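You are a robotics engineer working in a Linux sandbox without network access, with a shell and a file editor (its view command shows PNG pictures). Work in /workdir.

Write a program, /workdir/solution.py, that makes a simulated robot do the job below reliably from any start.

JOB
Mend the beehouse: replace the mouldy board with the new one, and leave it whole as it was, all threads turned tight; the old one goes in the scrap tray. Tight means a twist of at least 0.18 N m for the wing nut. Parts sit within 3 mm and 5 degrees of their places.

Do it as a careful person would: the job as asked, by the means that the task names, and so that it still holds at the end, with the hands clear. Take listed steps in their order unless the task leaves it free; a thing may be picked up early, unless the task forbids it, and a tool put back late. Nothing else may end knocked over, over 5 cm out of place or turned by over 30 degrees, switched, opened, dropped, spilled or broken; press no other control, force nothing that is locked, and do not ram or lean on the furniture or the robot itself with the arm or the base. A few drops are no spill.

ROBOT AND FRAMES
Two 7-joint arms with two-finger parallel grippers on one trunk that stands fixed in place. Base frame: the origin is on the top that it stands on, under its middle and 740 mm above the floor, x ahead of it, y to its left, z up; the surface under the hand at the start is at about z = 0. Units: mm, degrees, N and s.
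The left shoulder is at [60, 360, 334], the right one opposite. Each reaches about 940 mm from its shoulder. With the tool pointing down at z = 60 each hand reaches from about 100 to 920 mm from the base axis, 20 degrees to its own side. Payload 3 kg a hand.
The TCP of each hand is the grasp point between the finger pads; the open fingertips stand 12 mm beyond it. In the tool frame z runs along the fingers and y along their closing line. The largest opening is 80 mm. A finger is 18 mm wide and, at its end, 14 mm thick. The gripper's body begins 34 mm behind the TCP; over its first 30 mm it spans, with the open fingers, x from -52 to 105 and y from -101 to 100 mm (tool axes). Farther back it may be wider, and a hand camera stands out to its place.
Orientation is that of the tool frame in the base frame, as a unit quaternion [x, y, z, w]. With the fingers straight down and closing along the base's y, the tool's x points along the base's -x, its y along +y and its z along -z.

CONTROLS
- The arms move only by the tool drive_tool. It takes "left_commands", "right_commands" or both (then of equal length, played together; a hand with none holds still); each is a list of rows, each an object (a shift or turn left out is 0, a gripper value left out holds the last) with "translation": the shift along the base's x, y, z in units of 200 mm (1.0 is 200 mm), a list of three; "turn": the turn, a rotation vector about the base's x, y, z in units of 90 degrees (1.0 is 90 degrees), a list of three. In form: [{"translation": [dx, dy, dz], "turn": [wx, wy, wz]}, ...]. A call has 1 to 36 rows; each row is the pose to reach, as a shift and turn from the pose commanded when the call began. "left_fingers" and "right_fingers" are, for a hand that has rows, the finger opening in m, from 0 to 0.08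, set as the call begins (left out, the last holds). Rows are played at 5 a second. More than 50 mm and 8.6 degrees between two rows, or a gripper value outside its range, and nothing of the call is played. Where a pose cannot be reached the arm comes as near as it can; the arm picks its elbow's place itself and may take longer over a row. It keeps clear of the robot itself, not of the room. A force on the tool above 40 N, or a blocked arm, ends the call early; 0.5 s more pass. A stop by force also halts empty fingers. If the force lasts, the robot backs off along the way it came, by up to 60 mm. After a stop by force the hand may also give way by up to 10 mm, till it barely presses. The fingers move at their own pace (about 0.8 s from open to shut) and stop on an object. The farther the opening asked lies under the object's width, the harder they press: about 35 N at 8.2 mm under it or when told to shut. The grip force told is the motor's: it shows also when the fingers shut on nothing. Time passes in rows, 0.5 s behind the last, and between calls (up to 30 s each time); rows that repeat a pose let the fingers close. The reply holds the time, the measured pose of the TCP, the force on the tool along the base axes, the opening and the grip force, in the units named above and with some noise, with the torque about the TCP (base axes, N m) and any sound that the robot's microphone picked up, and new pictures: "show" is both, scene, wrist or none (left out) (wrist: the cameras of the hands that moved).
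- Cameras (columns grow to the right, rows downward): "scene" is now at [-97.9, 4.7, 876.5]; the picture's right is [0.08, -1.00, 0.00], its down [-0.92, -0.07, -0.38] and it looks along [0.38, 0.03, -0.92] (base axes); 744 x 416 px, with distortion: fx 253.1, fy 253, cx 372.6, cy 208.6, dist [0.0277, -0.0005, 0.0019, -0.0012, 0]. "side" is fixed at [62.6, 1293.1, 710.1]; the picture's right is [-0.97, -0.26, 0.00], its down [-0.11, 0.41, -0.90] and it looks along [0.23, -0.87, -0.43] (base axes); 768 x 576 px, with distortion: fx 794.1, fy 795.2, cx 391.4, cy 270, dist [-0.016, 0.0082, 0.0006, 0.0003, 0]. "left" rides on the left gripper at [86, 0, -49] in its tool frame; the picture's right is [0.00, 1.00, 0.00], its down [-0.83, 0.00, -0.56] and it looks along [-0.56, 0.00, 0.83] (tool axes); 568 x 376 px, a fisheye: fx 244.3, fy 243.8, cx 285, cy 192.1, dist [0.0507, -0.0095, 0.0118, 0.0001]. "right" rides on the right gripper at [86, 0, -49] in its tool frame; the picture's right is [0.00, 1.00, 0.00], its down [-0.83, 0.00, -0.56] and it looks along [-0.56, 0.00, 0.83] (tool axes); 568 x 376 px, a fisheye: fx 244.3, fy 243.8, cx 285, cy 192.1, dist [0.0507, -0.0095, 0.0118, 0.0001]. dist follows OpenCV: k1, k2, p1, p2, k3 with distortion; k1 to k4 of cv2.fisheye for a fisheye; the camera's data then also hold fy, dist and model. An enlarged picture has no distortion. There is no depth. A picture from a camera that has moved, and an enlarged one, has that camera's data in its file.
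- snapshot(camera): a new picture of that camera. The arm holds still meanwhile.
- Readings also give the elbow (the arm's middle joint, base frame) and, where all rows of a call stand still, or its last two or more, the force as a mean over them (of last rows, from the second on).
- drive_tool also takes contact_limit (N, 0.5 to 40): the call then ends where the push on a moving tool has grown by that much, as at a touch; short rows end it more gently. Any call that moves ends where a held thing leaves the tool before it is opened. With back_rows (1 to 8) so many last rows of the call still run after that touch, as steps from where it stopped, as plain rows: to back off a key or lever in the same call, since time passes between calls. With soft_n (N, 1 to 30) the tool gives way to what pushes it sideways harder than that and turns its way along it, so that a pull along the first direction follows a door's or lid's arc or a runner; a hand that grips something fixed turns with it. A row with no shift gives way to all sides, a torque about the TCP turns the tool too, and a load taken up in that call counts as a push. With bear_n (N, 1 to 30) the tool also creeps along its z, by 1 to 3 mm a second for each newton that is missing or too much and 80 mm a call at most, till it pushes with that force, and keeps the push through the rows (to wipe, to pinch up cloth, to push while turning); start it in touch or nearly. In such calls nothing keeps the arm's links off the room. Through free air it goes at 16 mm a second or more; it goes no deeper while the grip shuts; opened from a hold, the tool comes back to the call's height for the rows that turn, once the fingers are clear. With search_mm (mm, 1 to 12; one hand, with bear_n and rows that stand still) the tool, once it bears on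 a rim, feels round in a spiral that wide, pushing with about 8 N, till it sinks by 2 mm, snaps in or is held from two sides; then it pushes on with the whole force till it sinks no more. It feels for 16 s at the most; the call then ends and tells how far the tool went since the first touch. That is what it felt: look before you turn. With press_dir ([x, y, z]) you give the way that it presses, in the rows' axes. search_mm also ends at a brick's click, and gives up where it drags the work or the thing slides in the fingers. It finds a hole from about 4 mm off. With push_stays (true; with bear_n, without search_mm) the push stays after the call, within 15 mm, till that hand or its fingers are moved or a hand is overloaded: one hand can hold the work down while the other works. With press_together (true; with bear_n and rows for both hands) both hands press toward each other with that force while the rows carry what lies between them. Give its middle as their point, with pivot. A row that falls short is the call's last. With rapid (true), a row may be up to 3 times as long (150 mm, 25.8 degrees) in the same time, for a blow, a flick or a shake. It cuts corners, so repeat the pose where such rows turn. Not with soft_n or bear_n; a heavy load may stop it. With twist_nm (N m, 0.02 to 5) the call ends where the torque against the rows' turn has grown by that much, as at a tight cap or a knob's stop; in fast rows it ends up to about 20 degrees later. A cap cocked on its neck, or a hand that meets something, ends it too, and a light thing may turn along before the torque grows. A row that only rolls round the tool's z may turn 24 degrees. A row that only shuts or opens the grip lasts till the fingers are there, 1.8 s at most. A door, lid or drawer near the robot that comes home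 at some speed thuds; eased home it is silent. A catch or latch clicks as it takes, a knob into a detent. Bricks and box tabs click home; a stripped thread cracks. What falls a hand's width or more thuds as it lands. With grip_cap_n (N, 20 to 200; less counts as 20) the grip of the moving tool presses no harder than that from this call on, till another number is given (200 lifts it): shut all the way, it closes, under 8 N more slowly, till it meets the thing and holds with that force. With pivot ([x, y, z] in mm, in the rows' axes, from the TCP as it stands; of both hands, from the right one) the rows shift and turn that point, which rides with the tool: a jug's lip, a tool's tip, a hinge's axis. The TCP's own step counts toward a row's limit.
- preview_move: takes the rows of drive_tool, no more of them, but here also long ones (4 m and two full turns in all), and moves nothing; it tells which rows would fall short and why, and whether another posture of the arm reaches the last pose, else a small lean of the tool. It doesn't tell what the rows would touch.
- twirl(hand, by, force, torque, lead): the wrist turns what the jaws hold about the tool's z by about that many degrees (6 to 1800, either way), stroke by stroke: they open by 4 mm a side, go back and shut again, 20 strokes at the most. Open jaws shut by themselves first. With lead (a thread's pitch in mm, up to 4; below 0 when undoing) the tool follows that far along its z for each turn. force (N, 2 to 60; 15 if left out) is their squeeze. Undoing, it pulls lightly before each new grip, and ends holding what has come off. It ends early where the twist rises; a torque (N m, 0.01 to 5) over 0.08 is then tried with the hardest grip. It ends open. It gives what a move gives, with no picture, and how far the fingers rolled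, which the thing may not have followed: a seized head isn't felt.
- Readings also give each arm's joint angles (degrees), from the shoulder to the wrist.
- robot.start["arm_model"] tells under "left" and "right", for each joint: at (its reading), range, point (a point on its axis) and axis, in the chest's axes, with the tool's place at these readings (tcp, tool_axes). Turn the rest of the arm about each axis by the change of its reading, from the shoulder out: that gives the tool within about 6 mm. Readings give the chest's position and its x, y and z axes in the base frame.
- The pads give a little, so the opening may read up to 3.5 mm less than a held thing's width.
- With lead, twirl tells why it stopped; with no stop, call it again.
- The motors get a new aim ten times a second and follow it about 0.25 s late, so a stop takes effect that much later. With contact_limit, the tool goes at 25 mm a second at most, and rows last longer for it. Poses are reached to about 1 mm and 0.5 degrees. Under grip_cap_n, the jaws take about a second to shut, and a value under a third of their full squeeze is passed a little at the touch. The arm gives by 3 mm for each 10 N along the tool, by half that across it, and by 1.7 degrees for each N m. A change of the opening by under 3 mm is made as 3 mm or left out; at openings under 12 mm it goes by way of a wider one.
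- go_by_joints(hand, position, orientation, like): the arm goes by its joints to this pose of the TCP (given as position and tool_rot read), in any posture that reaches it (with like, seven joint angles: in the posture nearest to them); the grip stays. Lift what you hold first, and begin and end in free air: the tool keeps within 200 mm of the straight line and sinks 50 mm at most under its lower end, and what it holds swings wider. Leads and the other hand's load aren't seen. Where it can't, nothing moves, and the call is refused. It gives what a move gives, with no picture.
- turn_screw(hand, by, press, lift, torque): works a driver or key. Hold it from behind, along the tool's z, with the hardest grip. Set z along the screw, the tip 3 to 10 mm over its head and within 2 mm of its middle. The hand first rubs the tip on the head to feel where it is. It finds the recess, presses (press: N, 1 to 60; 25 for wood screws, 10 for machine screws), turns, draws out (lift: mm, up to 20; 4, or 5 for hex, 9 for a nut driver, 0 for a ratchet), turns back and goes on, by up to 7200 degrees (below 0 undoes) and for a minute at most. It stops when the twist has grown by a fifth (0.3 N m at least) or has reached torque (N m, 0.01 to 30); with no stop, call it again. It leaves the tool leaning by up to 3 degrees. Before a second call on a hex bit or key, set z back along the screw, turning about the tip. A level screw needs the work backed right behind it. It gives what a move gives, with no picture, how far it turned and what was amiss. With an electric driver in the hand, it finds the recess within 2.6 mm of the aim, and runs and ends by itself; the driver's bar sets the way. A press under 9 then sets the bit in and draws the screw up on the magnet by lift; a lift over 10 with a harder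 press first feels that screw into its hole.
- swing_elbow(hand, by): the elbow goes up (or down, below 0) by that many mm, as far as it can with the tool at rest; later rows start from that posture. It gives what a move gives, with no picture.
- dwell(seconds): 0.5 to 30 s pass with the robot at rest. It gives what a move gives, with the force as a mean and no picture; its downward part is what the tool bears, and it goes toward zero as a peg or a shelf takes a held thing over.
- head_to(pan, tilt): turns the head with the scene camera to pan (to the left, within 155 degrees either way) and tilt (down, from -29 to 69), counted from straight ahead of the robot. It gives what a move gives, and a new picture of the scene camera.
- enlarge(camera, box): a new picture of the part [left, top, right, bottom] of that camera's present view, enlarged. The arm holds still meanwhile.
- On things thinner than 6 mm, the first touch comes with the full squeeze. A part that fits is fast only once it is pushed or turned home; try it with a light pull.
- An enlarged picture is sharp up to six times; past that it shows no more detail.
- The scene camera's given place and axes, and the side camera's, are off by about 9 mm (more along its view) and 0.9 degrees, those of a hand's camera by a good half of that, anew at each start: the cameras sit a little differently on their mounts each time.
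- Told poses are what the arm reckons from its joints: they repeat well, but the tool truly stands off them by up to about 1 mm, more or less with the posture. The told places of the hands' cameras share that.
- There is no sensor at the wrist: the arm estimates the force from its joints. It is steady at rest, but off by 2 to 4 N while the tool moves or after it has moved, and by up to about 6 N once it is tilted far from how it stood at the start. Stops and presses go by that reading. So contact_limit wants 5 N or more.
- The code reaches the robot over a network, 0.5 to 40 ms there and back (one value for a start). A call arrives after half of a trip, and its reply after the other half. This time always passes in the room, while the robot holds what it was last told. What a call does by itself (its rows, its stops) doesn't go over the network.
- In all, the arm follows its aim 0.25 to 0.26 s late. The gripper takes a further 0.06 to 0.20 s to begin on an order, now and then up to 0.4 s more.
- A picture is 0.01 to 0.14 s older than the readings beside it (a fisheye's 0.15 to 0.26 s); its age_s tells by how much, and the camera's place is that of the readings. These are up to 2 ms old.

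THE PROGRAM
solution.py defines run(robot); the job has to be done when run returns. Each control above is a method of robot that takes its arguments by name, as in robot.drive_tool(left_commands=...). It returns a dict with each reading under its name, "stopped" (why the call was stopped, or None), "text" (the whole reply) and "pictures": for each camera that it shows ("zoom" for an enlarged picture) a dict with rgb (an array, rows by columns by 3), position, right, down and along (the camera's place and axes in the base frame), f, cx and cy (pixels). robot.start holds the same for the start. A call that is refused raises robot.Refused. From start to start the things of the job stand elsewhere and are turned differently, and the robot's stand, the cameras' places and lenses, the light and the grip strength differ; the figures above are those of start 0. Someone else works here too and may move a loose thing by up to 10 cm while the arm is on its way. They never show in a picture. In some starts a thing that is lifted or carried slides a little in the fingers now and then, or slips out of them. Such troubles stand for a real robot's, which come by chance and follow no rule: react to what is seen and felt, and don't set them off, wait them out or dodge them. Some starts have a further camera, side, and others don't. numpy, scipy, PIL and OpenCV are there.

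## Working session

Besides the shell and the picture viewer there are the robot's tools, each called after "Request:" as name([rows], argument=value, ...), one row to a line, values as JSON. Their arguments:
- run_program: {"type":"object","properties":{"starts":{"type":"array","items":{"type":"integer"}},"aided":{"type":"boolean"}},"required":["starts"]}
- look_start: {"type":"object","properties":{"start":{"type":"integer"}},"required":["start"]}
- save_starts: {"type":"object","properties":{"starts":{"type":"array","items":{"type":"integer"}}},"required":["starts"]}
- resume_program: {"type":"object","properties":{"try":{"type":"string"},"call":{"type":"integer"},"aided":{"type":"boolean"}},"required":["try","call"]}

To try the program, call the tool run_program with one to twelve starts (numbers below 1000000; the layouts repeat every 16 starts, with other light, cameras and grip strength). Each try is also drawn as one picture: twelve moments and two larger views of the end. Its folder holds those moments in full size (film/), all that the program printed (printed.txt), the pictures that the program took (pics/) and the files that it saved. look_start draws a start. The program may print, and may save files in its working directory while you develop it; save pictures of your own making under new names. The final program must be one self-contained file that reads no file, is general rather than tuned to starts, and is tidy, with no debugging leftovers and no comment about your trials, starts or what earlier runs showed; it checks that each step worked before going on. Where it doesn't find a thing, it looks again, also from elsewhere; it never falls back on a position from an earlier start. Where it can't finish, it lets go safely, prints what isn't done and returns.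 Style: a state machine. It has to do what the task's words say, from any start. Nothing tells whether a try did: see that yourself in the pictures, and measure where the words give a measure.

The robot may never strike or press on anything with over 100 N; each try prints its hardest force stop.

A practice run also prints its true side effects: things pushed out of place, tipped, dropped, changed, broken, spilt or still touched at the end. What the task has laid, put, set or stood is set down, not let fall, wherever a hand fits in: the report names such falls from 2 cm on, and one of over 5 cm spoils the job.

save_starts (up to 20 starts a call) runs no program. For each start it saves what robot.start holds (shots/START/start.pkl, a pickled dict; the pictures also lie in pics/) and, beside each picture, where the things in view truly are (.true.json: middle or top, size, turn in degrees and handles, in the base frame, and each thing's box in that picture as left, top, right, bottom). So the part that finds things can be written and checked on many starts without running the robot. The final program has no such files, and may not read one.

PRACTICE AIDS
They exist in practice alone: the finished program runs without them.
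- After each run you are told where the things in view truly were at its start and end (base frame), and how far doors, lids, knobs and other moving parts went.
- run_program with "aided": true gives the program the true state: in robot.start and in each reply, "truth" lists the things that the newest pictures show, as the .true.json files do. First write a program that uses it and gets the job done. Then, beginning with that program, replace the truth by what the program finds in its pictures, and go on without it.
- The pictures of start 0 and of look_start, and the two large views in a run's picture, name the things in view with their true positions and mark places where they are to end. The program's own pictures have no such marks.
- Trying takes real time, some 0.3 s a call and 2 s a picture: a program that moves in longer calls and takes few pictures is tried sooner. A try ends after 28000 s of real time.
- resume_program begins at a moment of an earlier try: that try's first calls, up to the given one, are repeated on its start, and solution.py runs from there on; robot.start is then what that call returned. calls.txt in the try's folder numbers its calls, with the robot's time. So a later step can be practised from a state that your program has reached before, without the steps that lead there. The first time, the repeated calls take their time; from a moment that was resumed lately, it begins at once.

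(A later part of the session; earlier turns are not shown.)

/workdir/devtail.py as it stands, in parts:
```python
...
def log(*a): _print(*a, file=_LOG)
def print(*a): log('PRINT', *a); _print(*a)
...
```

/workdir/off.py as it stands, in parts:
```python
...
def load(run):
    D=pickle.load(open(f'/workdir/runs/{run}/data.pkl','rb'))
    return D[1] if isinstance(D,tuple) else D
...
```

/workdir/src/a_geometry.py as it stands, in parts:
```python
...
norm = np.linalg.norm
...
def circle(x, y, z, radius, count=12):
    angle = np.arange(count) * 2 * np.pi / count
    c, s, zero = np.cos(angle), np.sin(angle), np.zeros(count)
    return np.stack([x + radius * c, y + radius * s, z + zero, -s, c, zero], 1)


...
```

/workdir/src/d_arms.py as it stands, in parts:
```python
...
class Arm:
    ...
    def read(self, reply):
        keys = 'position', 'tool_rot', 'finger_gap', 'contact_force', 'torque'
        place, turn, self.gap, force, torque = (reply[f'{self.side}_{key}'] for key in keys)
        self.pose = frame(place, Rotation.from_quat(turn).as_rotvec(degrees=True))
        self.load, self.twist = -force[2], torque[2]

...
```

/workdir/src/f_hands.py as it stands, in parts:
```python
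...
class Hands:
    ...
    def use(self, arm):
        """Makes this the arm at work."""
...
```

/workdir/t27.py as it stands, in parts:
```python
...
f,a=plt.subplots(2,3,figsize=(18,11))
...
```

```bash
cd /workdir && cat src/g_nuts.py src/h_job.py devtail.py build.py off.py sub.py
```

```text
# ---------------------------------------------------------------- wing nuts

PITCH, TIGHT = 1.0, .18


class Winder:
    """Turns a wing nut on its rod in strokes of the right wrist. The pads hold its hub, and the wings lie between them."""

    def __init__(self, hands, nut):
        self.arm, self.bench, self.nut = hands.right, hands.bench, nut
        hands.seize(self.arm, nut)

    @property
    def height(self):
        return self.nut.offset[2, 3]

    def roll(self, angle, rise, gap):
        arm, count = self.arm, int(np.ceil(abs(angle) / 23))
        rows = [raised(arm.aim @ flat(yaw=-angle * share), rise * share) for share in np.arange(1, count + 1) / count]
        arm.play([arm.aim] * (gap is not None) + rows + rows[-1:] * (count == 1), gap)

    def turn(self, angle):
        """One stroke by up to this angle, anticlockwise above 0; with a new grip first if the wrist needs it."""
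        way, grip_anew = np.sign(angle), None
        if 92 - way * self.arm.roll(self.arm.aim) < min(abs(angle), 30):
            self.roll(-180 * way, 0, HOLDS[NUT][1])
            grip_anew = 0
        angle = way * min(abs(angle), 92 - way * self.arm.roll(self.arm.aim), 180)
        self.roll(angle, PITCH * angle / 360, grip_anew)
        self.nut.offset = raised(self.nut.offset @ flat(yaw=angle), PITCH * angle / 360)
        if abs(self.arm.gap - HOLDS[NUT][2]) > 4:
            raise Mishap(f'the fingers have lost the {self.nut.name}', self.nut)

    def turn_to(self, height):
        while abs(height - self.height) > .02:
            self.turn(360 * (height - self.height) / PITCH)

    def is_fast(self):
        """Whether the nut withstands a light pull."""
        arm = self.arm
        start, level = arm.aim, arm.pose[2, 3]
        arm.move(raised(start, 2.5), settle=1)
        fast = arm.pose[2, 3] - level < 1.4
        if fast:
            arm.move(start, settle=0)
        return fast

    def undo(self):
        self.turn_to(max(self.height, NUT_START - .5))
        while self.is_fast():
            if self.height > NUT_START + 3:
                raise Mishap(f'the {self.nut.name} does not come off')
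            self.turn(180)

    def start(self):
        """Presses the nut lightly on the rod and turns it. If the thread has not taken, turns it back and returns False."""
        arm = self.arm
        arm.move(raised(arm.aim, -1), settle=0)
        self.turn_to(self.height - 1.5 * PITCH)
        arm.move(raised(arm.aim, 1), settle=0)
        if self.is_fast():
            return True
        arm.move(raised(arm.aim, -2.5), settle=0)
        self.turn_to(self.height + 2 * PITCH)
        return False

    def house_turn(self):
        """Looks how far the house has turned clockwise with the nut since the last look."""
        house, view = self.bench.house, self.arm.look()
        before, rod = house.pose, frame(self.nut.pose[:3, 3])
        for turn in (0, -8):
            house.set(rod @ flat(yaw=turn) @ inv(rod) @ before)
            if self.bench.track(view, house, 4):
                return wrap(heading(before) - heading(house.pose))
        house.set(before)
        return 0

    def tighten(self):
        """Runs the nut down, then turns it in small steps until it stands fast. Returns the twist that it then bears.

        The twist is felt only roughly; the sure sign is that the whole house begins to turn with the nut.
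        """
        arm = self.arm
        idle, twists, turns = [arm.twist], [0], []
        while self.height > NUT_SEAT + 1.05 * PITCH:
            self.turn(360 * (NUT_SEAT + PITCH - self.height) / PITCH)
            idle.append(arm.twist)
        self.house_turn()
        while self.height > NUT_SEAT - 3 * PITCH:
            self.turn(-5 if np.mean(twists[-4:]) > .1 else -10)
            twists.append(arm.twist - np.mean(idle))
            turns.append(self.house_turn())
            if twists[-1] > .7 or sum(turns[-2:]) > 2:
                self.nut.offset = at_height(self.nut.offset, NUT_SEAT)
                return np.mean(twists[-2:])
        raise Mishap(f'the {self.nut.name} does not get tight', self.nut)
# ---------------------------------------------------------------- the job


class Job:
    """The state machine. Each state does one step, checks it, and returns the next state."""

    PATIENCE = 14

    def __init__(self, robot):
        self.bench = Bench()
        self.hands = Hands(robot, self.bench)
        self.origin = self.mouldy = None
        self.aside, self.tight, self.lost = [], [], []
        self.state, self.interrupted, self.mishaps = self.survey, None, 0

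    def run(self):
        while self.state:
            try:
                self.state = self.state()
            except (Mishap, self.hands.right.robot.Refused) as mishap:
                print('Mishap:', mishap)
                self.mishaps += 1
                self.note_lost(getattr(mishap, 'lost', None))
                if self.state != self.recover:
                    self.interrupted = self.state
                self.state = self.recover if self.mishaps <= self.PATIENCE else self.give_up

    def note_lost(self, thing):
        if thing and thing not in self.lost:
            self.lost.append(thing)

    def survey(self):
        hands, bench = self.hands, self.bench
        view = hands.find(bench.house)
        if not bench.spot(view, bench.leaflet):
            with suppress(Mishap):
                hands.find(bench.leaflet)
        for thing in (bench.tray, bench.new):
            if not bench.spot(view, thing):
                hands.find(thing)
        bench.note_bare(view)
        hands.view_house()
        self.origin = bench.house.pose
        return self.fetch

    def fetch(self):
        """Plans where the parts will lie, and brings the new board to the right hand if it can be gripped as yet."""
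        hands, bench = self.hands, self.bench
        parts = [bench.roof, bench.boards[-1], bench.boards[-2], *bench.nuts]
        if not hands.plan_grip(hands.right, bench.new)[1]:
            hands.reserve([bench.new] + parts)
            hands.pass_on(bench.new)
        hands.reserve(parts)
        return self.unscrew

    def unscrew(self):
        hands = self.hands
        nut = next((nut for nut in self.bench.nuts if nut.carrier is self.bench.house), None)
        if not nut:
            return self.unstack
        Winder(hands, nut).undo()
        hands.lift(hands.right, nut)
        hands.park(hands.right)
        return self.unscrew

    def unstack(self):
        hands, part = self.hands, self.bench.top()
        if part is self.bench.house:
            print('No board is mouldy.')
            return self.restack
        if part.shape is BOARD and not part.colours and self.bench.examine(hands.view_house(), part):
            self.mouldy = part
        if part not in self.aside:
            self.aside.append(part)
        if part is self.mouldy:
            self.aside[-1], self.bench.new.home = self.bench.new, part.home
            return self.scrap
        hands.take(hands.right, part)
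        hands.park(hands.right)
        return self.unstack

    def scrap(self):
        hands, bench = self.hands, self.bench
        if self.mouldy.carrier is not bench.tray:
            hands.take(hands.right, self.mouldy)
            yaws = sorted((0, 180), key=lambda yaw: abs(hands.right.roll(bench.tray.pose @ flat(yaw=yaw) @ inv(self.mouldy.offset))))
            hands.set_down(hands.right, [flat(z=TRAY_FLOOR, yaw=yaw) for yaw in yaws], bench.tray)
        if bench.top() is not bench.house:
            bench.examine(hands.view_house(), bench.top())
        return self.restack

    def restack(self):
        part = next((part for part in reversed(self.aside) if part.carrier is not self.bench.house), None)
        if not part:
            return self.fasten
        self.mount(part)
        return self.restack

    def mount(self, part):
        hands = self.hands
        for _ in range(4):
            if hands.pass_on(part):
                break
            hands.drag(part)
        hands.take(hands.right, part)
        if not hands.thread():
            raise Mishap(f'the {part.name} does not go on the rods as it is held')

    def fasten(self):
        hands = self.hands
        nut = next((nut for nut in self.bench.nuts if nut not in self.tight), None)
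        if not nut:
            return self.square
        if nut.carrier is not self.bench.house:
            self.mount(nut)
        winder = Winder(hands, nut)
        if winder.height > NUT_START - PITCH and not winder.start():
            hands.lift(hands.right, nut)
            raise Mishap(f'the thread of the {nut.name} does not take')
        twist = winder.tighten()
        hands.let_go(hands.right, nut, HOVER)
        print(f'The {nut.name} bears {twist:.2f} N m.')
        if twist < TIGHT:
            raise Mishap(f'the house turns before the {nut.name} is tight')
        self.tight.append(nut)
        return self.fasten

    def square(self):
        """Takes the house by its ridge and puts it back, if tightening has shifted it."""
        hands, arm, house = self.hands, self.hands.right, self.bench.house
        for _ in range(3):
            hands.view_house()
            if close(house.pose, self.origin, 1.2, 1) or apart(house.pose, self.origin) > 25:
                break
            shift = self.origin @ inv(house.pose)
            hands.seize(arm, self.bench.roof)
            arm.move(raised(arm.aim, 6), raised(shift @ arm.aim, 6), shift @ arm.aim, pace=2, turn=2)
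            house.set(self.origin)
            hands.let_go(arm, self.bench.roof, CRUISE - 20 - arm.aim[2, 3])
        return self.inspect

    def inspect(self):
        if self.mouldy:
            self.hands.find(self.mouldy)
            if self.mouldy.carrier is not self.bench.tray:
                return self.scrap
        self.hands.use(self.hands.right)
        self.hands.travel(self.hands.right, self.hands.right.rest)
        print('Done.')

    def recover(self):
        """Frees the hands, finds again what was lost, and goes back to the state that was interrupted."""
        hands, bench = self.hands, self.bench
        if hands.working:
            self.note_lost(hands.clear(hands.working))
        while self.lost:
            thing = self.lost[0]
            if thing.shape in HOLDS and thing.offset is not None:
                hands.trace(thing)
            else:
                hands.find(thing)
            self.lost.pop(0)
        return self.interrupted

    def give_up(self):
        hands, bench = self.hands, self.bench
        for arm in (hands.right, hands.left):
            with suppress(Mishap, arm.robot.Refused):
                hands.clear(arm)
                hands.travel(arm, arm.rest)
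        undone = [f'the {part.name} is not on the rods' for part in {bench.new, *self.aside} if part.carrier is not bench.house]
        undone += [f'the {nut.name} is not known to be tight' for nut in bench.nuts if nut not in self.tight]
        if not self.mouldy or self.mouldy.carrier is not bench.tray:
            undone.append('the mouldy board is not in the tray')
        print('Not done:', '; '.join(undone) or 'the last check')


def run(robot):
    Job(robot).run()


# ================================================================ development harness (not part of the final program)
import pickle, traceback, time as _time, sys as _sys, types as _types
np.set_printoptions(precision=1, suppress=True, linewidth=200)
_LOG = open('log.txt', 'w', buffering=1)
_print = print
def log(*a): _print(*a, file=_LOG)
def print(*a): log('PRINT', *a); _print(*a)
_KEYS = ('t:', 'left_', 'right_', 'chest', 'head', 'stop')
_f = lambda v, n=1: ' '.join(f'{x:.{n}f}' for x in v)
_P = lambda p: f'[{_f(p[:3, 3])} {heading(p):.1f}]'
_S = dict(calls=0, views=[], truth={}, job=None)

class Proxy:
    def __init__(s, robot): s._r = robot; s.start = robot.start; s.Refused = robot.Refused
    def __getattr__(s, name):
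        if name.startswith('_'): raise AttributeError(name)
        def call(**kw):
            o = getattr(s._r, name)(**kw); _S['calls'] += 1
            for t in o.get('truth') or []: _S['truth'][t['name'] + (str(round(t['centre'][0] / 40)) if 0 else '')] = t
            _S['last'] = o.get('truth') or _S.get('last')
            if name == 'preview_move' and 'fall short' in o['text']: log('   preview', o['text'][:330].replace('\n', ' '))
            if name == 'go_by_joints': log(f"#{_S['calls']} fold", o['left_joint angles'])
            if name == 'drive_tool':
                side = 'left' if 'left_commands' in kw else 'right'
                g = lambda k: o[f'{side}_{k}']
                extra = ' / '.join(l for l in o['text'].split('\n') if not l.startswith(_KEYS) and 'joints allow' not in l)
                log(f"#{_S['calls']} {o['t']} {side[0]} n{len(kw[side + '_commands'])} [{_f(g('position'))}] {heading(frame(turn=Rotation.from_quat(g('tool_rot')).as_rotvec(degrees=True))):.0f} F[{_f(g('contact_force'), 0)}] T{g('torque')[2]:.2f} g{g('finger_gap')} j[{_f(g('joint angles'), 0)}]", (o['stopped'] or '').replace('stopped in ', '').replace(' hand): the force on the tool', '')[:50], extra[:200])
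            return o
        return call

def _true(thing):
    key = {'beehouse': 'slate', 'roof': 'nest roof', 'board 4': 'mouldy', 'board 5': 'green', 'board 6': 'orange', 'board 3': 'red'}.get(thing.name, 'wing' if 'nut' in thing.name else thing.name)
    c = [t for t in _S.get('last') or [] if t['name'].startswith(key)]
    if not c or thing.offset is None: return ''
    t = min(c, key=lambda t: norm(np.array(t.get('centre', t.get('top')))[:2] - thing.pose[:2, 3]))
    mid = carry(thing.pose, (0, 0, thing.shape.height / 2)); e = mid - t.get('centre', t.get('top'))
    return f"err[{_f(e)} {wrap(heading(thing.pose) - t['yaw'] - (0 if 'nut' in thing.name else 90), 360 if thing.shape is BOARD else 180):.1f}] tilt{t.get('tilt')}"

def _wrap(owner, name, after=None, before=None):
    f = owner[name] if isinstance(owner, dict) else getattr(owner, name)
    def g(*a, **k):
        if before: before(*a, **k)
        r = f(*a, **k)
        if after: after(r, *a, **k)
        return r
    g.__name__ = name
    if isinstance(owner, dict): owner[name] = g
    else: setattr(owner, name, g)

def _view(v, arm, box=None):
    _S['views'].append(dict(tag=str(_S['calls']), side=arm.side, pic=v.picture, p=v.tool[:3, 3], gap=v.gap, mount=arm.mount, truth=_S.get('last'), call=_S['calls'],
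                            world=[(t.name, t.pose) for t in _S['job'].bench.things()]))
    log(f"   look {len(_S['views']) - 1} #{_S['calls']}")
_G = globals()
_wrap(Arm, 'look', _view)
_wrap(_G, 'align', lambda r, *a: _S.__setitem__('share', r[1]))
_wrap(_G, 'seek', lambda r, *a: log('   seek', r[0] is not None and _P(r[0]), round(float(r[1]), 2)))
_wrap(_G, 'closed_end', lambda r, *a: log('   end', round(float(r), 2)))
_wrap(_G, 'mount_from_fingers', lambda r, *a: log('   mount', r[0][:3, 3] - CAMERA[:3, 3], round(r[1], 2)))
_wrap(_G, 'fit_in_hand', lambda r, v, sh, p, reach: log('   fit', (inv(p) @ r[0])[:3, 3], turn_of(inv(p) @ r[0]), round(r[1], 2)))
_wrap(Bench, 'match', lambda r, *a: _S.setdefault('shares', []).append(f'{r:.2f}'))
_wrap(Bench, 'track', lambda r, b, v, t, *a: log('   track', t.name, r, ','.join(_S.pop('shares')), _P(t.pose), _true(t)))
_wrap(Bench, 'on_rod', lambda r, b, v, p: log('   rod', (r - p)[:2, 3], round(_S['share'], 2)))
_wrap(Bench, 'examine', lambda r, b, v, t: log('   examine', t.name, r, np.round(t.colours, 2).tolist()))
_wrap(Hands, 'check_hold', lambda r, h, arm: log('   hold', arm.held.name, arm.held.offset[:3, 3], _true(arm.held)))
_wrap(Hands, 'reserve', lambda r, h, p: log('   reserved', *[t.name + _P(p) for t, p in h.bench.reserved.items()]))
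_wrap(Hands, 'lower', lambda r, *a: log('   lower', round(r, 1)))
_wrap(Winder, 'is_fast', lambda r, w: log('   fast', r, round(w.height, 2)))
for _n in ('find', 'trace', 'clear', 'seize', 'set_down', 'thread', 'drag', 'view_house'):
    _wrap(Hands, _n, before=lambda h, *a, _n=_n, **k: log('>', _n, *[getattr(x, 'name', None) or getattr(x, 'side', '') for x in a]))

class _Pick(pickle.Pickler):
    def persistent_id(s, o):
        if isinstance(o, Proxy): return 'robot'
        for k in ('BOARD', 'ROOF', 'NUT', 'FOOT', 'TRAY', 'LEAFLET', 'TRUNK', 'Job', 'Bench', 'Hands', 'Arm', 'Thing', 'Mishap'):
            if o is _G[k]: return k
def _load(path, robot):
    class U(pickle.Unpickler):
        def persistent_load(s, k): return robot if k == 'robot' else _G[k]
    return U(open(path, 'rb')).load()
def _state(job, *a, _n=None):
    log(f"== {_n} at call {_S['calls']}")
    try: _Pick(open(f"job_{_S['calls']}.pkl", 'wb')).dump(job)
    except Exception as e: log('no pickle', e)
for _n in ('survey', 'fetch', 'unscrew', 'unstack', 'scrap', 'restack', 'fasten', 'square', 'inspect', 'recover'):
    _wrap(Job, _n, before=partial(_state, _n=_n))

def run(robot):
    robot = Proxy(robot)
    try:
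        job = _load(RESUME, robot) if RESUME else Job(robot)
        if RESUME: _S['calls'] = int(RESUME.split('_')[-1][:-4])
        _S['job'] = job
        Job.PATIENCE = LIMIT
        if STOP: setattr(Job, STOP, lambda self: None)
        job.run()
    except Exception:
        log(traceback.format_exc()); _print(traceback.format_exc()[-600:])
    finally:
        pickle.dump(_S['views'], open('data.pkl', 'wb')); _print('\n' * 3)
import glob,sys
src='\n\n'.join(open(f).read() for f in sorted(glob.glob('/workdir/src/[a-h]_*.py')))
a=dict(x.split('=') for x in sys.argv[1:] if '=' in x)
if 'final' not in sys.argv: src+=f"\nRESUME={a.get('resume')!r}\nSTOP={a.get('stop')!r}\nLIMIT={a.get('limit',3)}\n"+open('/workdir/devtail.py').read()
if 'exp' in a: src+=open(a['exp']).read()
open('/workdir/solution.py','w').write(src); compile(src,'solution.py','exec'); print(src.count('\n'),'lines')
import glob,pickle,sys,time
for f in sorted(glob.glob('/workdir/src/[a-h]_*.py')): exec(compile(open(f).read(),f,'exec'))
from mont import mont
np.set_printoptions(precision=2,suppress=True,linewidth=190)
def load(run):
    D=pickle.load(open(f'/workdir/runs/{run}/data.pkl','rb'))
    return D[1] if isinstance(D,tuple) else D
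def mk(d,mount=CAMERA): return View(d['pic'],d['p'],d['gap'],mount)
def draw(v,E,scale=1,im=None,col=(255,255,0),camera=None):
    if im is None: im=cv2.resize(v.picture['rgb'][...,::-1].copy(),None,fx=scale,fy=scale,interpolation=cv2.INTER_CUBIC)
    for u in v.pixels(E[:,:3],camera):
        if np.abs(u).max()<3000: cv2.circle(im,(int(((u[0]+.5)*scale-.5)*16),int(((u[1]+.5)*scale-.5)*16)),12,col,-1,cv2.LINE_AA,4)
    return im
def ortho(v,pose,hx,hy,res=.25,tick=10):
    g=grid(steps(hy,res)[::-1],steps(hx,res))[:,::-1]; n=len(steps(hy,res))
    uv=v.pixels(carry(pose,np.c_[g,0*g[:,0]])).reshape(n,-1,2).astype(np.float32)
    im=cv2.remap(v.picture['rgb'][...,::-1].copy(),uv,None,cv2.INTER_CUBIC)
    im=(255*(im/255)**.7).astype(np.uint8)
    for x in np.arange(-(hx//tick)*tick,hx,tick):
        for y in np.arange(-(hy//tick)*tick,hy,tick):
            cv2.drawMarker(im,(round((x+hx)/res),round((hy-y)/res)),(255,255,0) if x and y else (0,0,255),cv2.MARKER_CROSS,3)
    return im
def sub(f,a,b):
    f=f if '/' in f or f.endswith('.py') else __import__('glob').glob(f'/workdir/src/{f}_*.py')[0]
    s=open(f).read(); assert s.count(a)==1,(f,a,s.count(a)); open(f,'w').write(s.replace(a,b))
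def between(f,a,b,new):
    f=f if '/' in f or f.endswith('.py') else __import__('glob').glob(f'/workdir/src/{f}_*.py')[0]
    s=open(f).read(); i=s.index(a); j=s.index(b,i+1) if b else len(s); open(f,'w').write(s[:i]+new+s[j:])
```

```bash
cd /workdir && cat t27.py t26.py t16.py t17.py; ls runs | tr '\n' ' ' | cut -c1-2500
```

```text
from off import *
import matplotlib; matplotlib.use('Agg'); import matplotlib.pyplot as plt
sh=lambda n:NUT if 'nut' in n else ROOF if n=='roof' else FOOT if n=='beehouse' else TRAY if 'tray' in n else BOARD if 'board' in n else LEAFLET if 'leaf' in n else TRUNK
out=[]
for run in sorted(glob.glob('runs/021*')+glob.glob('runs/019*')):
    D=load(run[5:]); col=None
    for k,d in enumerate(D[:62]):
        if d['mount'] is None: continue
        v=mk(d,d['mount'])
        if col is None: col=bench_colour(v)
        W=dict(d['world']); bl=own_blocks(v)+[b for n in W for b in moved(W[n],sh(n).blocks)]
        for n in('board 6','board 5','new board','roof','board 4'):
            t=[t for t in d['truth'] or [] if t['name'].startswith({'board 6':'orange','board 5':'green','roof':'nest roof','board 4':'mouldy'}.get(n,n))]
            if n not in W or not t or norm(np.array(t[0]['centre'][:2])-W[n][:2,3])>3: continue
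            if n=='roof': pts=carry(W[n],grid(steps(80,8),steps(8,4),[30]))
            else: pts=carry(W[n],grid(steps(35,3),steps(4,2),[16]))
            pts=pts[v.sees(pts,bl)]
            if len(pts)<30 or norm(v.eye-W[n][:3,3])>420: continue
            c=v.sample(tints(v,0),v.pixels(pts)); 
            for q in c[::12]: out.append((n,run,d['side'],q,col))
pickle.dump(out,open('cols.pkl','wb'))
f,a=plt.subplots(2,3,figsize=(18,11))
for n,c in(('board 6','orange'),('board 5','g'),('new board','y'),('roof','brown'),('board 4','k')):
    q=np.array([o[3] for o in out if o[0]==n]); b=np.array([o[4] for o in out if o[0]==n])
    a[0,0].scatter(np.exp(q[:,2]),q[:,0],c=c,s=3); a[0,1].scatter(np.exp(q[:,2]),q[:,1],c=c,s=3); a[0,2].scatter(q[:,0],q[:,1],c=c,s=3)
    a[1,0].scatter(np.exp(q[:,2]),(q-b)[:,0],c=c,s=3); a[1,1].scatter(np.exp(q[:,2]),(q-b)[:,1],c=c,s=3); a[1,2].scatter((q-b)[:,0],(q-b)[:,1],c=c,s=3)
a[0,2].scatter(b[:,0],b[:,1],c='b',s=20)
for x in a.flat: x.grid()
plt.tight_layout(); plt.savefig('v/a.png',dpi=90)
from off import *
def pics(items,cols=3,scale=1):
    ims=[]
    for r,k in items:
        im=cv2.resize(load(r)[k]['pic']['rgb'][...,::-1].copy(),None,fx=scale,fy=scale); cv2.putText(im,f'{r[9:]}:{k}',(5,20),0,.6,(255,255,255),2); ims.append(im)
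    while len(ims)%cols: ims.append(ims[0]*0)
    cv2.imwrite('v/a.png',np.vstack([np.hstack(ims[i:i+cols]) for i in range(0,len(ims),cols)]))
if __name__=='__main__': pics([(a.split(':')[0] if '_' in a else sys.argv[1]+'_start'+a.split(':')[0],int(a.split(':')[1])) for a in sys.argv[2:]])
from off import *
LF={0:(600,98,-88),1:(583,154,-90),2:(577,0,-88),3:(604,224,-91),4:(572,89,-79),5:(570,48,-84),6:(504,89,-89),7:(577,78,-85),8:(555,70,-84),9:(528,94,-74),10:(611,217,-102),11:(596,206,-94),12:(585,155,-74),13:(589,198,-92),14:(549,165,-85),15:(571,181,-101)}
LY={0:((208,-84,-75),(267,373,-178),(285,170)),1:((295,-125,-122),(359,345,76),(235,170)),2:((204,-145,-94),(319,343,-78),(285,120)),3:((278,-190,-58),(279,360,136),(285,120)),4:((211,-167,-107),(218,496,-48),(285,120)),5:((257,-72,-75),(354,325,56),(285,170)),6:((329,-289,-81),(298,359,52),(285,120)),7:((318,-216,-74),(271,435,126),(285,170)),8:((229,-183,-113),(409,387,143),(235,170)),9:((383,-301,-52),(104,195,92),(235,70)),10:((334,-250,-119),(228,275,131),(285,120)),11:((309,-180,-67),(357,373,-75),(285,220)),12:((198,-141,-80),(267,589,-16),(285,220)),13:((339,-151,-99),(331,385,-166),(235,120)),14:((230,-160,-105),(289,402,-61),(285,220)),15:((437,-149,-104),(299,446,1),(285,120))}
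class R:
    def __init__(s,n): s.start=pickle.load(open(f'shots/{n}/start.pkl','rb'))
    def preview_move(s,**k): return {'text':''}
    class Refused(Exception): pass
    def go_by_joints(s,**k): raise s.Refused()
def setup(n):
    J=Job(R(n)); b,h=J.bench,J.hands; t,w,H=LY[n]; F=lambda p:flat(p[0],p[1],0,p[2]+90)
    b.tray.set(F(t)); b.new.set(F(w)); b.house.set(flat(*H)); b.leaflet.set(F(LF[n])); b.bare[:]=True
    for a in(h.left,h.right): a.aim=a.pose=a.rest; a.mount=CAMERA
    return J,b,h
P=lambda p:f'({p[0,3]:.0f},{p[1,3]:.0f},{heading(p):.0f},{np.degrees(np.arccos(np.clip(abs(p[2,2]),0,1))):.0f})'
def park(h,b,arm,part,goal):
    arm.held=part; arm.aim=arm.pose=goal; part.set(part.pose,arm); arm.gap=HOLDS[part.shape][2]; arm.aim=arm.pose=arm.in_reach(at_height(goal,215))
    out=[]
    def sd(arm,places,c=None,blind=0):
        g,rows=h.plan(arm,(p@inv(part.offset) for p in places),arm.gap); out.append(g)
    h.set_down=sd; h.park(arm); g=out[0]
    if g is None: arm.held=None; part.offset=None; return 'NONE'
    part.set(g@part.offset); arm.held=None; arm.aim=arm.pose=arm.rest; return P(part.pose)
if __name__=='__main__':
  for n in range(16):
    t=time.time(); J,b,h=setup(n); s=f'{n}: '
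    g,rows=h.plan_grip(h.right,b.new)
    if rows: s+='direct '+P(g)
    else:
        for arm in(h.left,h.right):
            g,rows=h.plan_grip(arm,b.new,True)
            if rows: s+=f'{arm.side} {P(g)} -> '+park(h,b,arm,b.new,g); break
        else:
            h.draw=lambda arm,part,goal,rows,shift:(part.set(frame(shift)@part.pose),f'drag {arm.side} {P(goal)} {shift}')[1]
            try: s+=h.drag(b.new)
            except Mishap as e: s+=str(e)
    for part in b.nuts+[b.roof,b.boards[5],b.boards[4]]:
        if part.shape is NUT: part.offset=part.offset@flat(yaw=90)
        g,rows=h.plan_grip(h.right,part)
        s+=' '+(park(h,b,h.right,part,g) if rows else 'NOGRIP')
    m=b.boards[3]; g,rows=h.plan_grip(h.right,m); arm=h.right
    if rows:
        arm.held=m; arm.aim=arm.pose=g; m.set(m.pose,arm); arm.aim=arm.pose=at_height(g,200); arm.gap=57.4
        yaws=sorted((0,180),key=lambda yaw:abs(arm.roll(b.tray.pose@flat(yaw=yaw)@inv(m.offset))))
        g,rows=h.plan(arm,(arm.in_reach(b.tray.pose@flat(z=4,yaw=y)@inv(m.offset)) for y in yaws),arm.gap,[b.tray]); s+=' tray '+(P(g) if rows else 'NONE')
    else: s+=' NOGRIP mouldy'
    print(s,round(time.time()-t,1))
from t16 import *
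import sys
def sim(n,seed=None,nb=2):
    t=time.time(); J,b,h=setup(n); s=f'{n}: '
    if seed is not None:
        r=np.random.default_rng(seed*16+n); p=b.tray.pose
        for _ in range(50):
            q=frame((*r.uniform(-70,70,2),0))@p
            if b.room(TRAY,q,[b.tray])>15: b.tray.set(q); break
    parts=[b.roof,b.boards[5],b.boards[4]]+b.nuts
    g,rows=h.plan_grip(h.right,b.new)
    if rows: s+='direct'
    else:
        h.reserve([b.new]+parts)
        for arm in(h.left,h.right):
            g,rows=h.plan_grip(arm,b.new,True)
            if rows: s+=f'{arm.side}->'+park(h,b,arm,b.new,g); break
        else: s+='stuck'
    h.reserve(parts)
    for part in b.nuts+[b.roof]+b.boards[::-1][:nb]:
        if part.shape is NUT: part.offset=part.offset@flat(yaw=90)
        g,rows=h.plan_grip(h.right,part)
        s+=' '+(park(h,b,h.right,part,g) if rows else 'NOGRIP')
    L=[p for p in b.nuts+[b.roof]+b.boards[::-1][:nb] if p.offset is not None]
    bad=[p.name for p in L if not h.takes(h.right,p,p.pose)]
    return J,b,h,s+f' {bad or ""} m{min(b.room(p.shape,p.pose,[p]) for p in L):.0f} {time.time()-t:.0f}s'
if __name__=='__main__':
    for n in range(16):
        J,b,h,s=sim(n,eval(sys.argv[1]),int(sys.argv[2])); print(s.replace(',0)',')'))
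    J,b,h,s=sim(9,None,2); b.boards[3].set(at_height(b.tray.pose,4),b.tray)
    h.draw=lambda arm,part,goal,rows,shift:f'drag {arm.side} {P(goal)} {shift}'
    t=time.time(); print(h.drag(b.new),time.time()-t)
002_start0 003_start0 004_start0 005_start0 006_start12 006_start2 006_start6 006_start7 007_start0 008_start11 008_start13 008_start14 008_start4 008_start5 008_start9 009_start1 009_start13 009_start2 009_start5 010_start1 010_start11 010_start13 010_start5 011_start11 012_start11 013_start0 013_start12 013_start4 013_start9 014_start9 015_start1 015_start11 015_start13 015_start9 016_start1 016_start11 016_start13 016_start9 017_start9 018_start9 019_start1 019_start11 019_start15 019_start6 019_start9 020_start1 021_start16 021_start17 021_start18 021_start19 021_start20 021_start21 021_start23 021_start24 021_start25 021_start26 021_start28 021_start30 
```

```bash
cd /workdir && cat > plt.py <<'E'
import cv2,numpy as np
def scatter(series,xr,yr,w=520,h=420,title=''):
    im=np.full((h,w,3),255,np.uint8)
    f=lambda x,y:(int((x-xr[0])/(xr[1]-xr[0])*(w-1)),int((yr[1]-y)/(yr[1]-yr[0])*(h-1)))
    for x in np.linspace(*xr,6): cv2.line(im,f(x,yr[0]),f(x,yr[1]),(220,220,220)); cv2.putText(im,f'{x:.2f}',(f(x,0)[0]-15,h-4),0,.4,(0,0,0))
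    for y in np.linspace(*yr,6): cv2.line(im,f(xr[0],y),f(xr[1],y),(220,220,220)); cv2.putText(im,f'{y:.2f}',(2,f(0,y)[1]+4),0,.4,(0,0,0))
    for X,Y,c in series:
        for x,y in zip(X,Y): cv2.circle(im,f(x,y),1,c,-1)
    cv2.putText(im,title,(60,18),0,.55,(0,0,0)); return im
E
python - <<'E'
s=open('/workdir/t27.py').read()
s=s.replace("import matplotlib; matplotlib.use('Agg'); import matplotlib.pyplot as plt\n","from plt import scatter\n")
s=s[:s.index('f,a=plt')]+'''
C={'board 6':(0,120,255),'board 5':(0,170,0),'new board':(0,210,210),'roof':(30,30,150),'board 4':(0,0,0)}
Q={n:np.array([o[3] for o in out if o[0]==n]) for n in C}; B={n:np.array([o[4] for o in out if o[0]==n]) for n in C}
ims=[scatter([(np.exp(Q[n][:,2]),(Q[n]-B[n])[:,0],C[n]) for n in C],(0,1),(-.75,1.25),title='R/G vs bright'),
scatter([(np.exp(Q[n][:,2]),(Q[n]-B[n])[:,1],C[n]) for n in C],(0,1),(-1.5,.5),title='B/G vs bright'),
scatter([((Q[n]-B[n])[:,0],(Q[n]-B[n])[:,1],C[n]) for n in C],(-.75,1.25),(-1.5,.5),title='B/G vs R/G')]
cv2.imwrite('v/a.png',np.hstack(ims))
'''
open('/workdir/t27.py','w').write(s)
E
time python t27.py
```

```text
real	0m51.828s
user	0m41.816s
sys	0m10.108s
```

View /workdir/v/a.png

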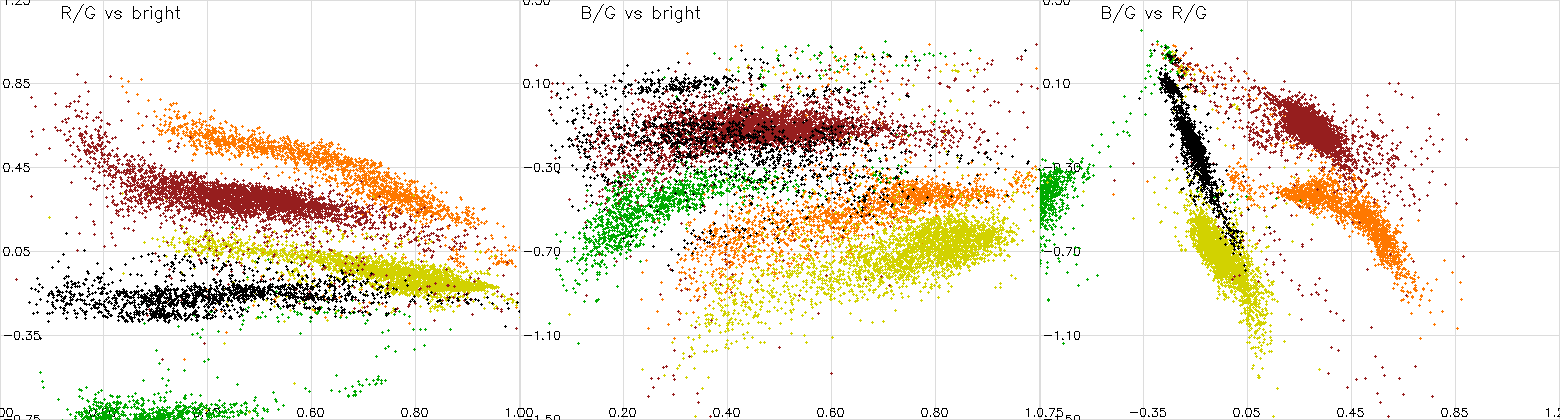

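```bash
cd /workdir && cat > t28.py <<'E'
import pickle,numpy as np,cv2
from plt import scatter
out=pickle.load(open('cols.pkl','rb'))
def rgb(q):
    q=np.array(q); m=np.maximum(np.maximum(q[:,0],q[:,1]),0); g=q[:,2]-m
    return np.exp(np.c_[g+q[:,0],g,g+q[:,1]])-.012
C={'board 6':(0,120,255),'board 5':(0,170,0),'new board':(0,210,210),'roof':(30,30,150),'board 4':(0,0,0)}
Q={n:rgb([o[3] for o in out if o[0]==n]) for n in C}; B={n:rgb([o[4] for o in out if o[0]==n]) for n in C}
def T(v,k,p,e): return np.log(v+e)-p*np.log(1-k*v**3)
def tint(v,*a): l=T(v,*a); return np.c_[l[:,0]-l[:,1],l[:,2]-l[:,1]]
res=[]
for k in(0,.6,.8,.9,.95):
  for p in(.1,.2,.3,.4,.6,.8,1.1):
    for e in(.012,.05,.1,.16):
        s=[]
        for n in('board 6','board 5','new board','roof'):
            t=tint(Q[n],k,p,e)-tint(B[n],k,p,e); m=np.median(t,0); s.append(np.percentile(np.linalg.norm(t-m,axis=1),88)/np.linalg.norm(m))
        res.append((np.mean(s),k,p,e,np.round(s,2)))
res.sort(key=lambda r:r[0])
for r in res[:8]+[r for r in res if r[1]==0 and r[2]==.1]: print(r)
a=res[0][1:4]
D={n:tint(Q[n],*a)-tint(B[n],*a) for n in C}
ims=[scatter([(Q[n].max(1),D[n][:,0],C[n]) for n in C],(0,1),(-.75,1.25),title='R/G vs bright'),
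scatter([(Q[n].max(1),D[n][:,1],C[n]) for n in C],(0,1),(-1.5,.5),title='B/G vs bright'),
scatter([(D[n][:,0],D[n][:,1],C[n]) for n in C],(-.75,1.25),(-1.5,.5),title='B/G vs R/G')]
cv2.imwrite('v/a.png',np.hstack(ims))
for n in C: print(n,np.median(D[n],0))
E
python t28.py
```

```text
(np.float32(0.25485903), 0.6, 0.8, 0.05, array([0.2 , 0.18, 0.18, 0.45], dtype=float32))
(np.float32(0.2586943), 0.6, 0.6, 0.05, array([0.22, 0.18, 0.17, 0.45], dtype=float32))
(np.float32(0.25878814), 0.8, 0.4, 0.05, array([0.22, 0.18, 0.18, 0.45], dtype=float32))
(np.float32(0.25895286), 0.9, 0.4, 0.05, array([0.22, 0.18, 0.18, 0.45], dtype=float32))
(np.float32(0.2600355), 0.8, 0.6, 0.05, array([0.21, 0.19, 0.19, 0.46], dtype=float32))
(np.float32(0.26053283), 0.95, 0.3, 0.05, array([0.23, 0.18, 0.18, 0.45], dtype=float32))
(np.float32(0.26076174), 0.95, 0.4, 0.05, array([0.22, 0.18, 0.19, 0.46], dtype=float32))
(np.float32(0.2611937), 0.95, 0.2, 0.1, array([0.22, 0.19, 0.18, 0.46], dtype=float32))
(np.float32(0.3061827), 0, 0.1, 0.1, array([0.34, 0.18, 0.22, 0.48], dtype=float32))
(np.float32(0.32083464), 0, 0.1, 0.16, array([0.33, 0.21, 0.21, 0.53], dtype=float32))
(np.float32(0.34081185), 0, 0.1, 0.05, array([0.38, 0.19, 0.27, 0.52], dtype=float32))
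(np.float32(0.4857342), 0, 0.1, 0.012, array([0.55, 0.34, 0.35, 0.7 ], dtype=float32))
board 6 [ 0.5156904  -0.43076572]
board 5 [-0.67422926 -0.37242582]
new board [ 0.05525449 -0.7660053 ]
roof [ 0.29934332 -0.09462494]
board 4 [-0.15410882 -0.15340501]
```

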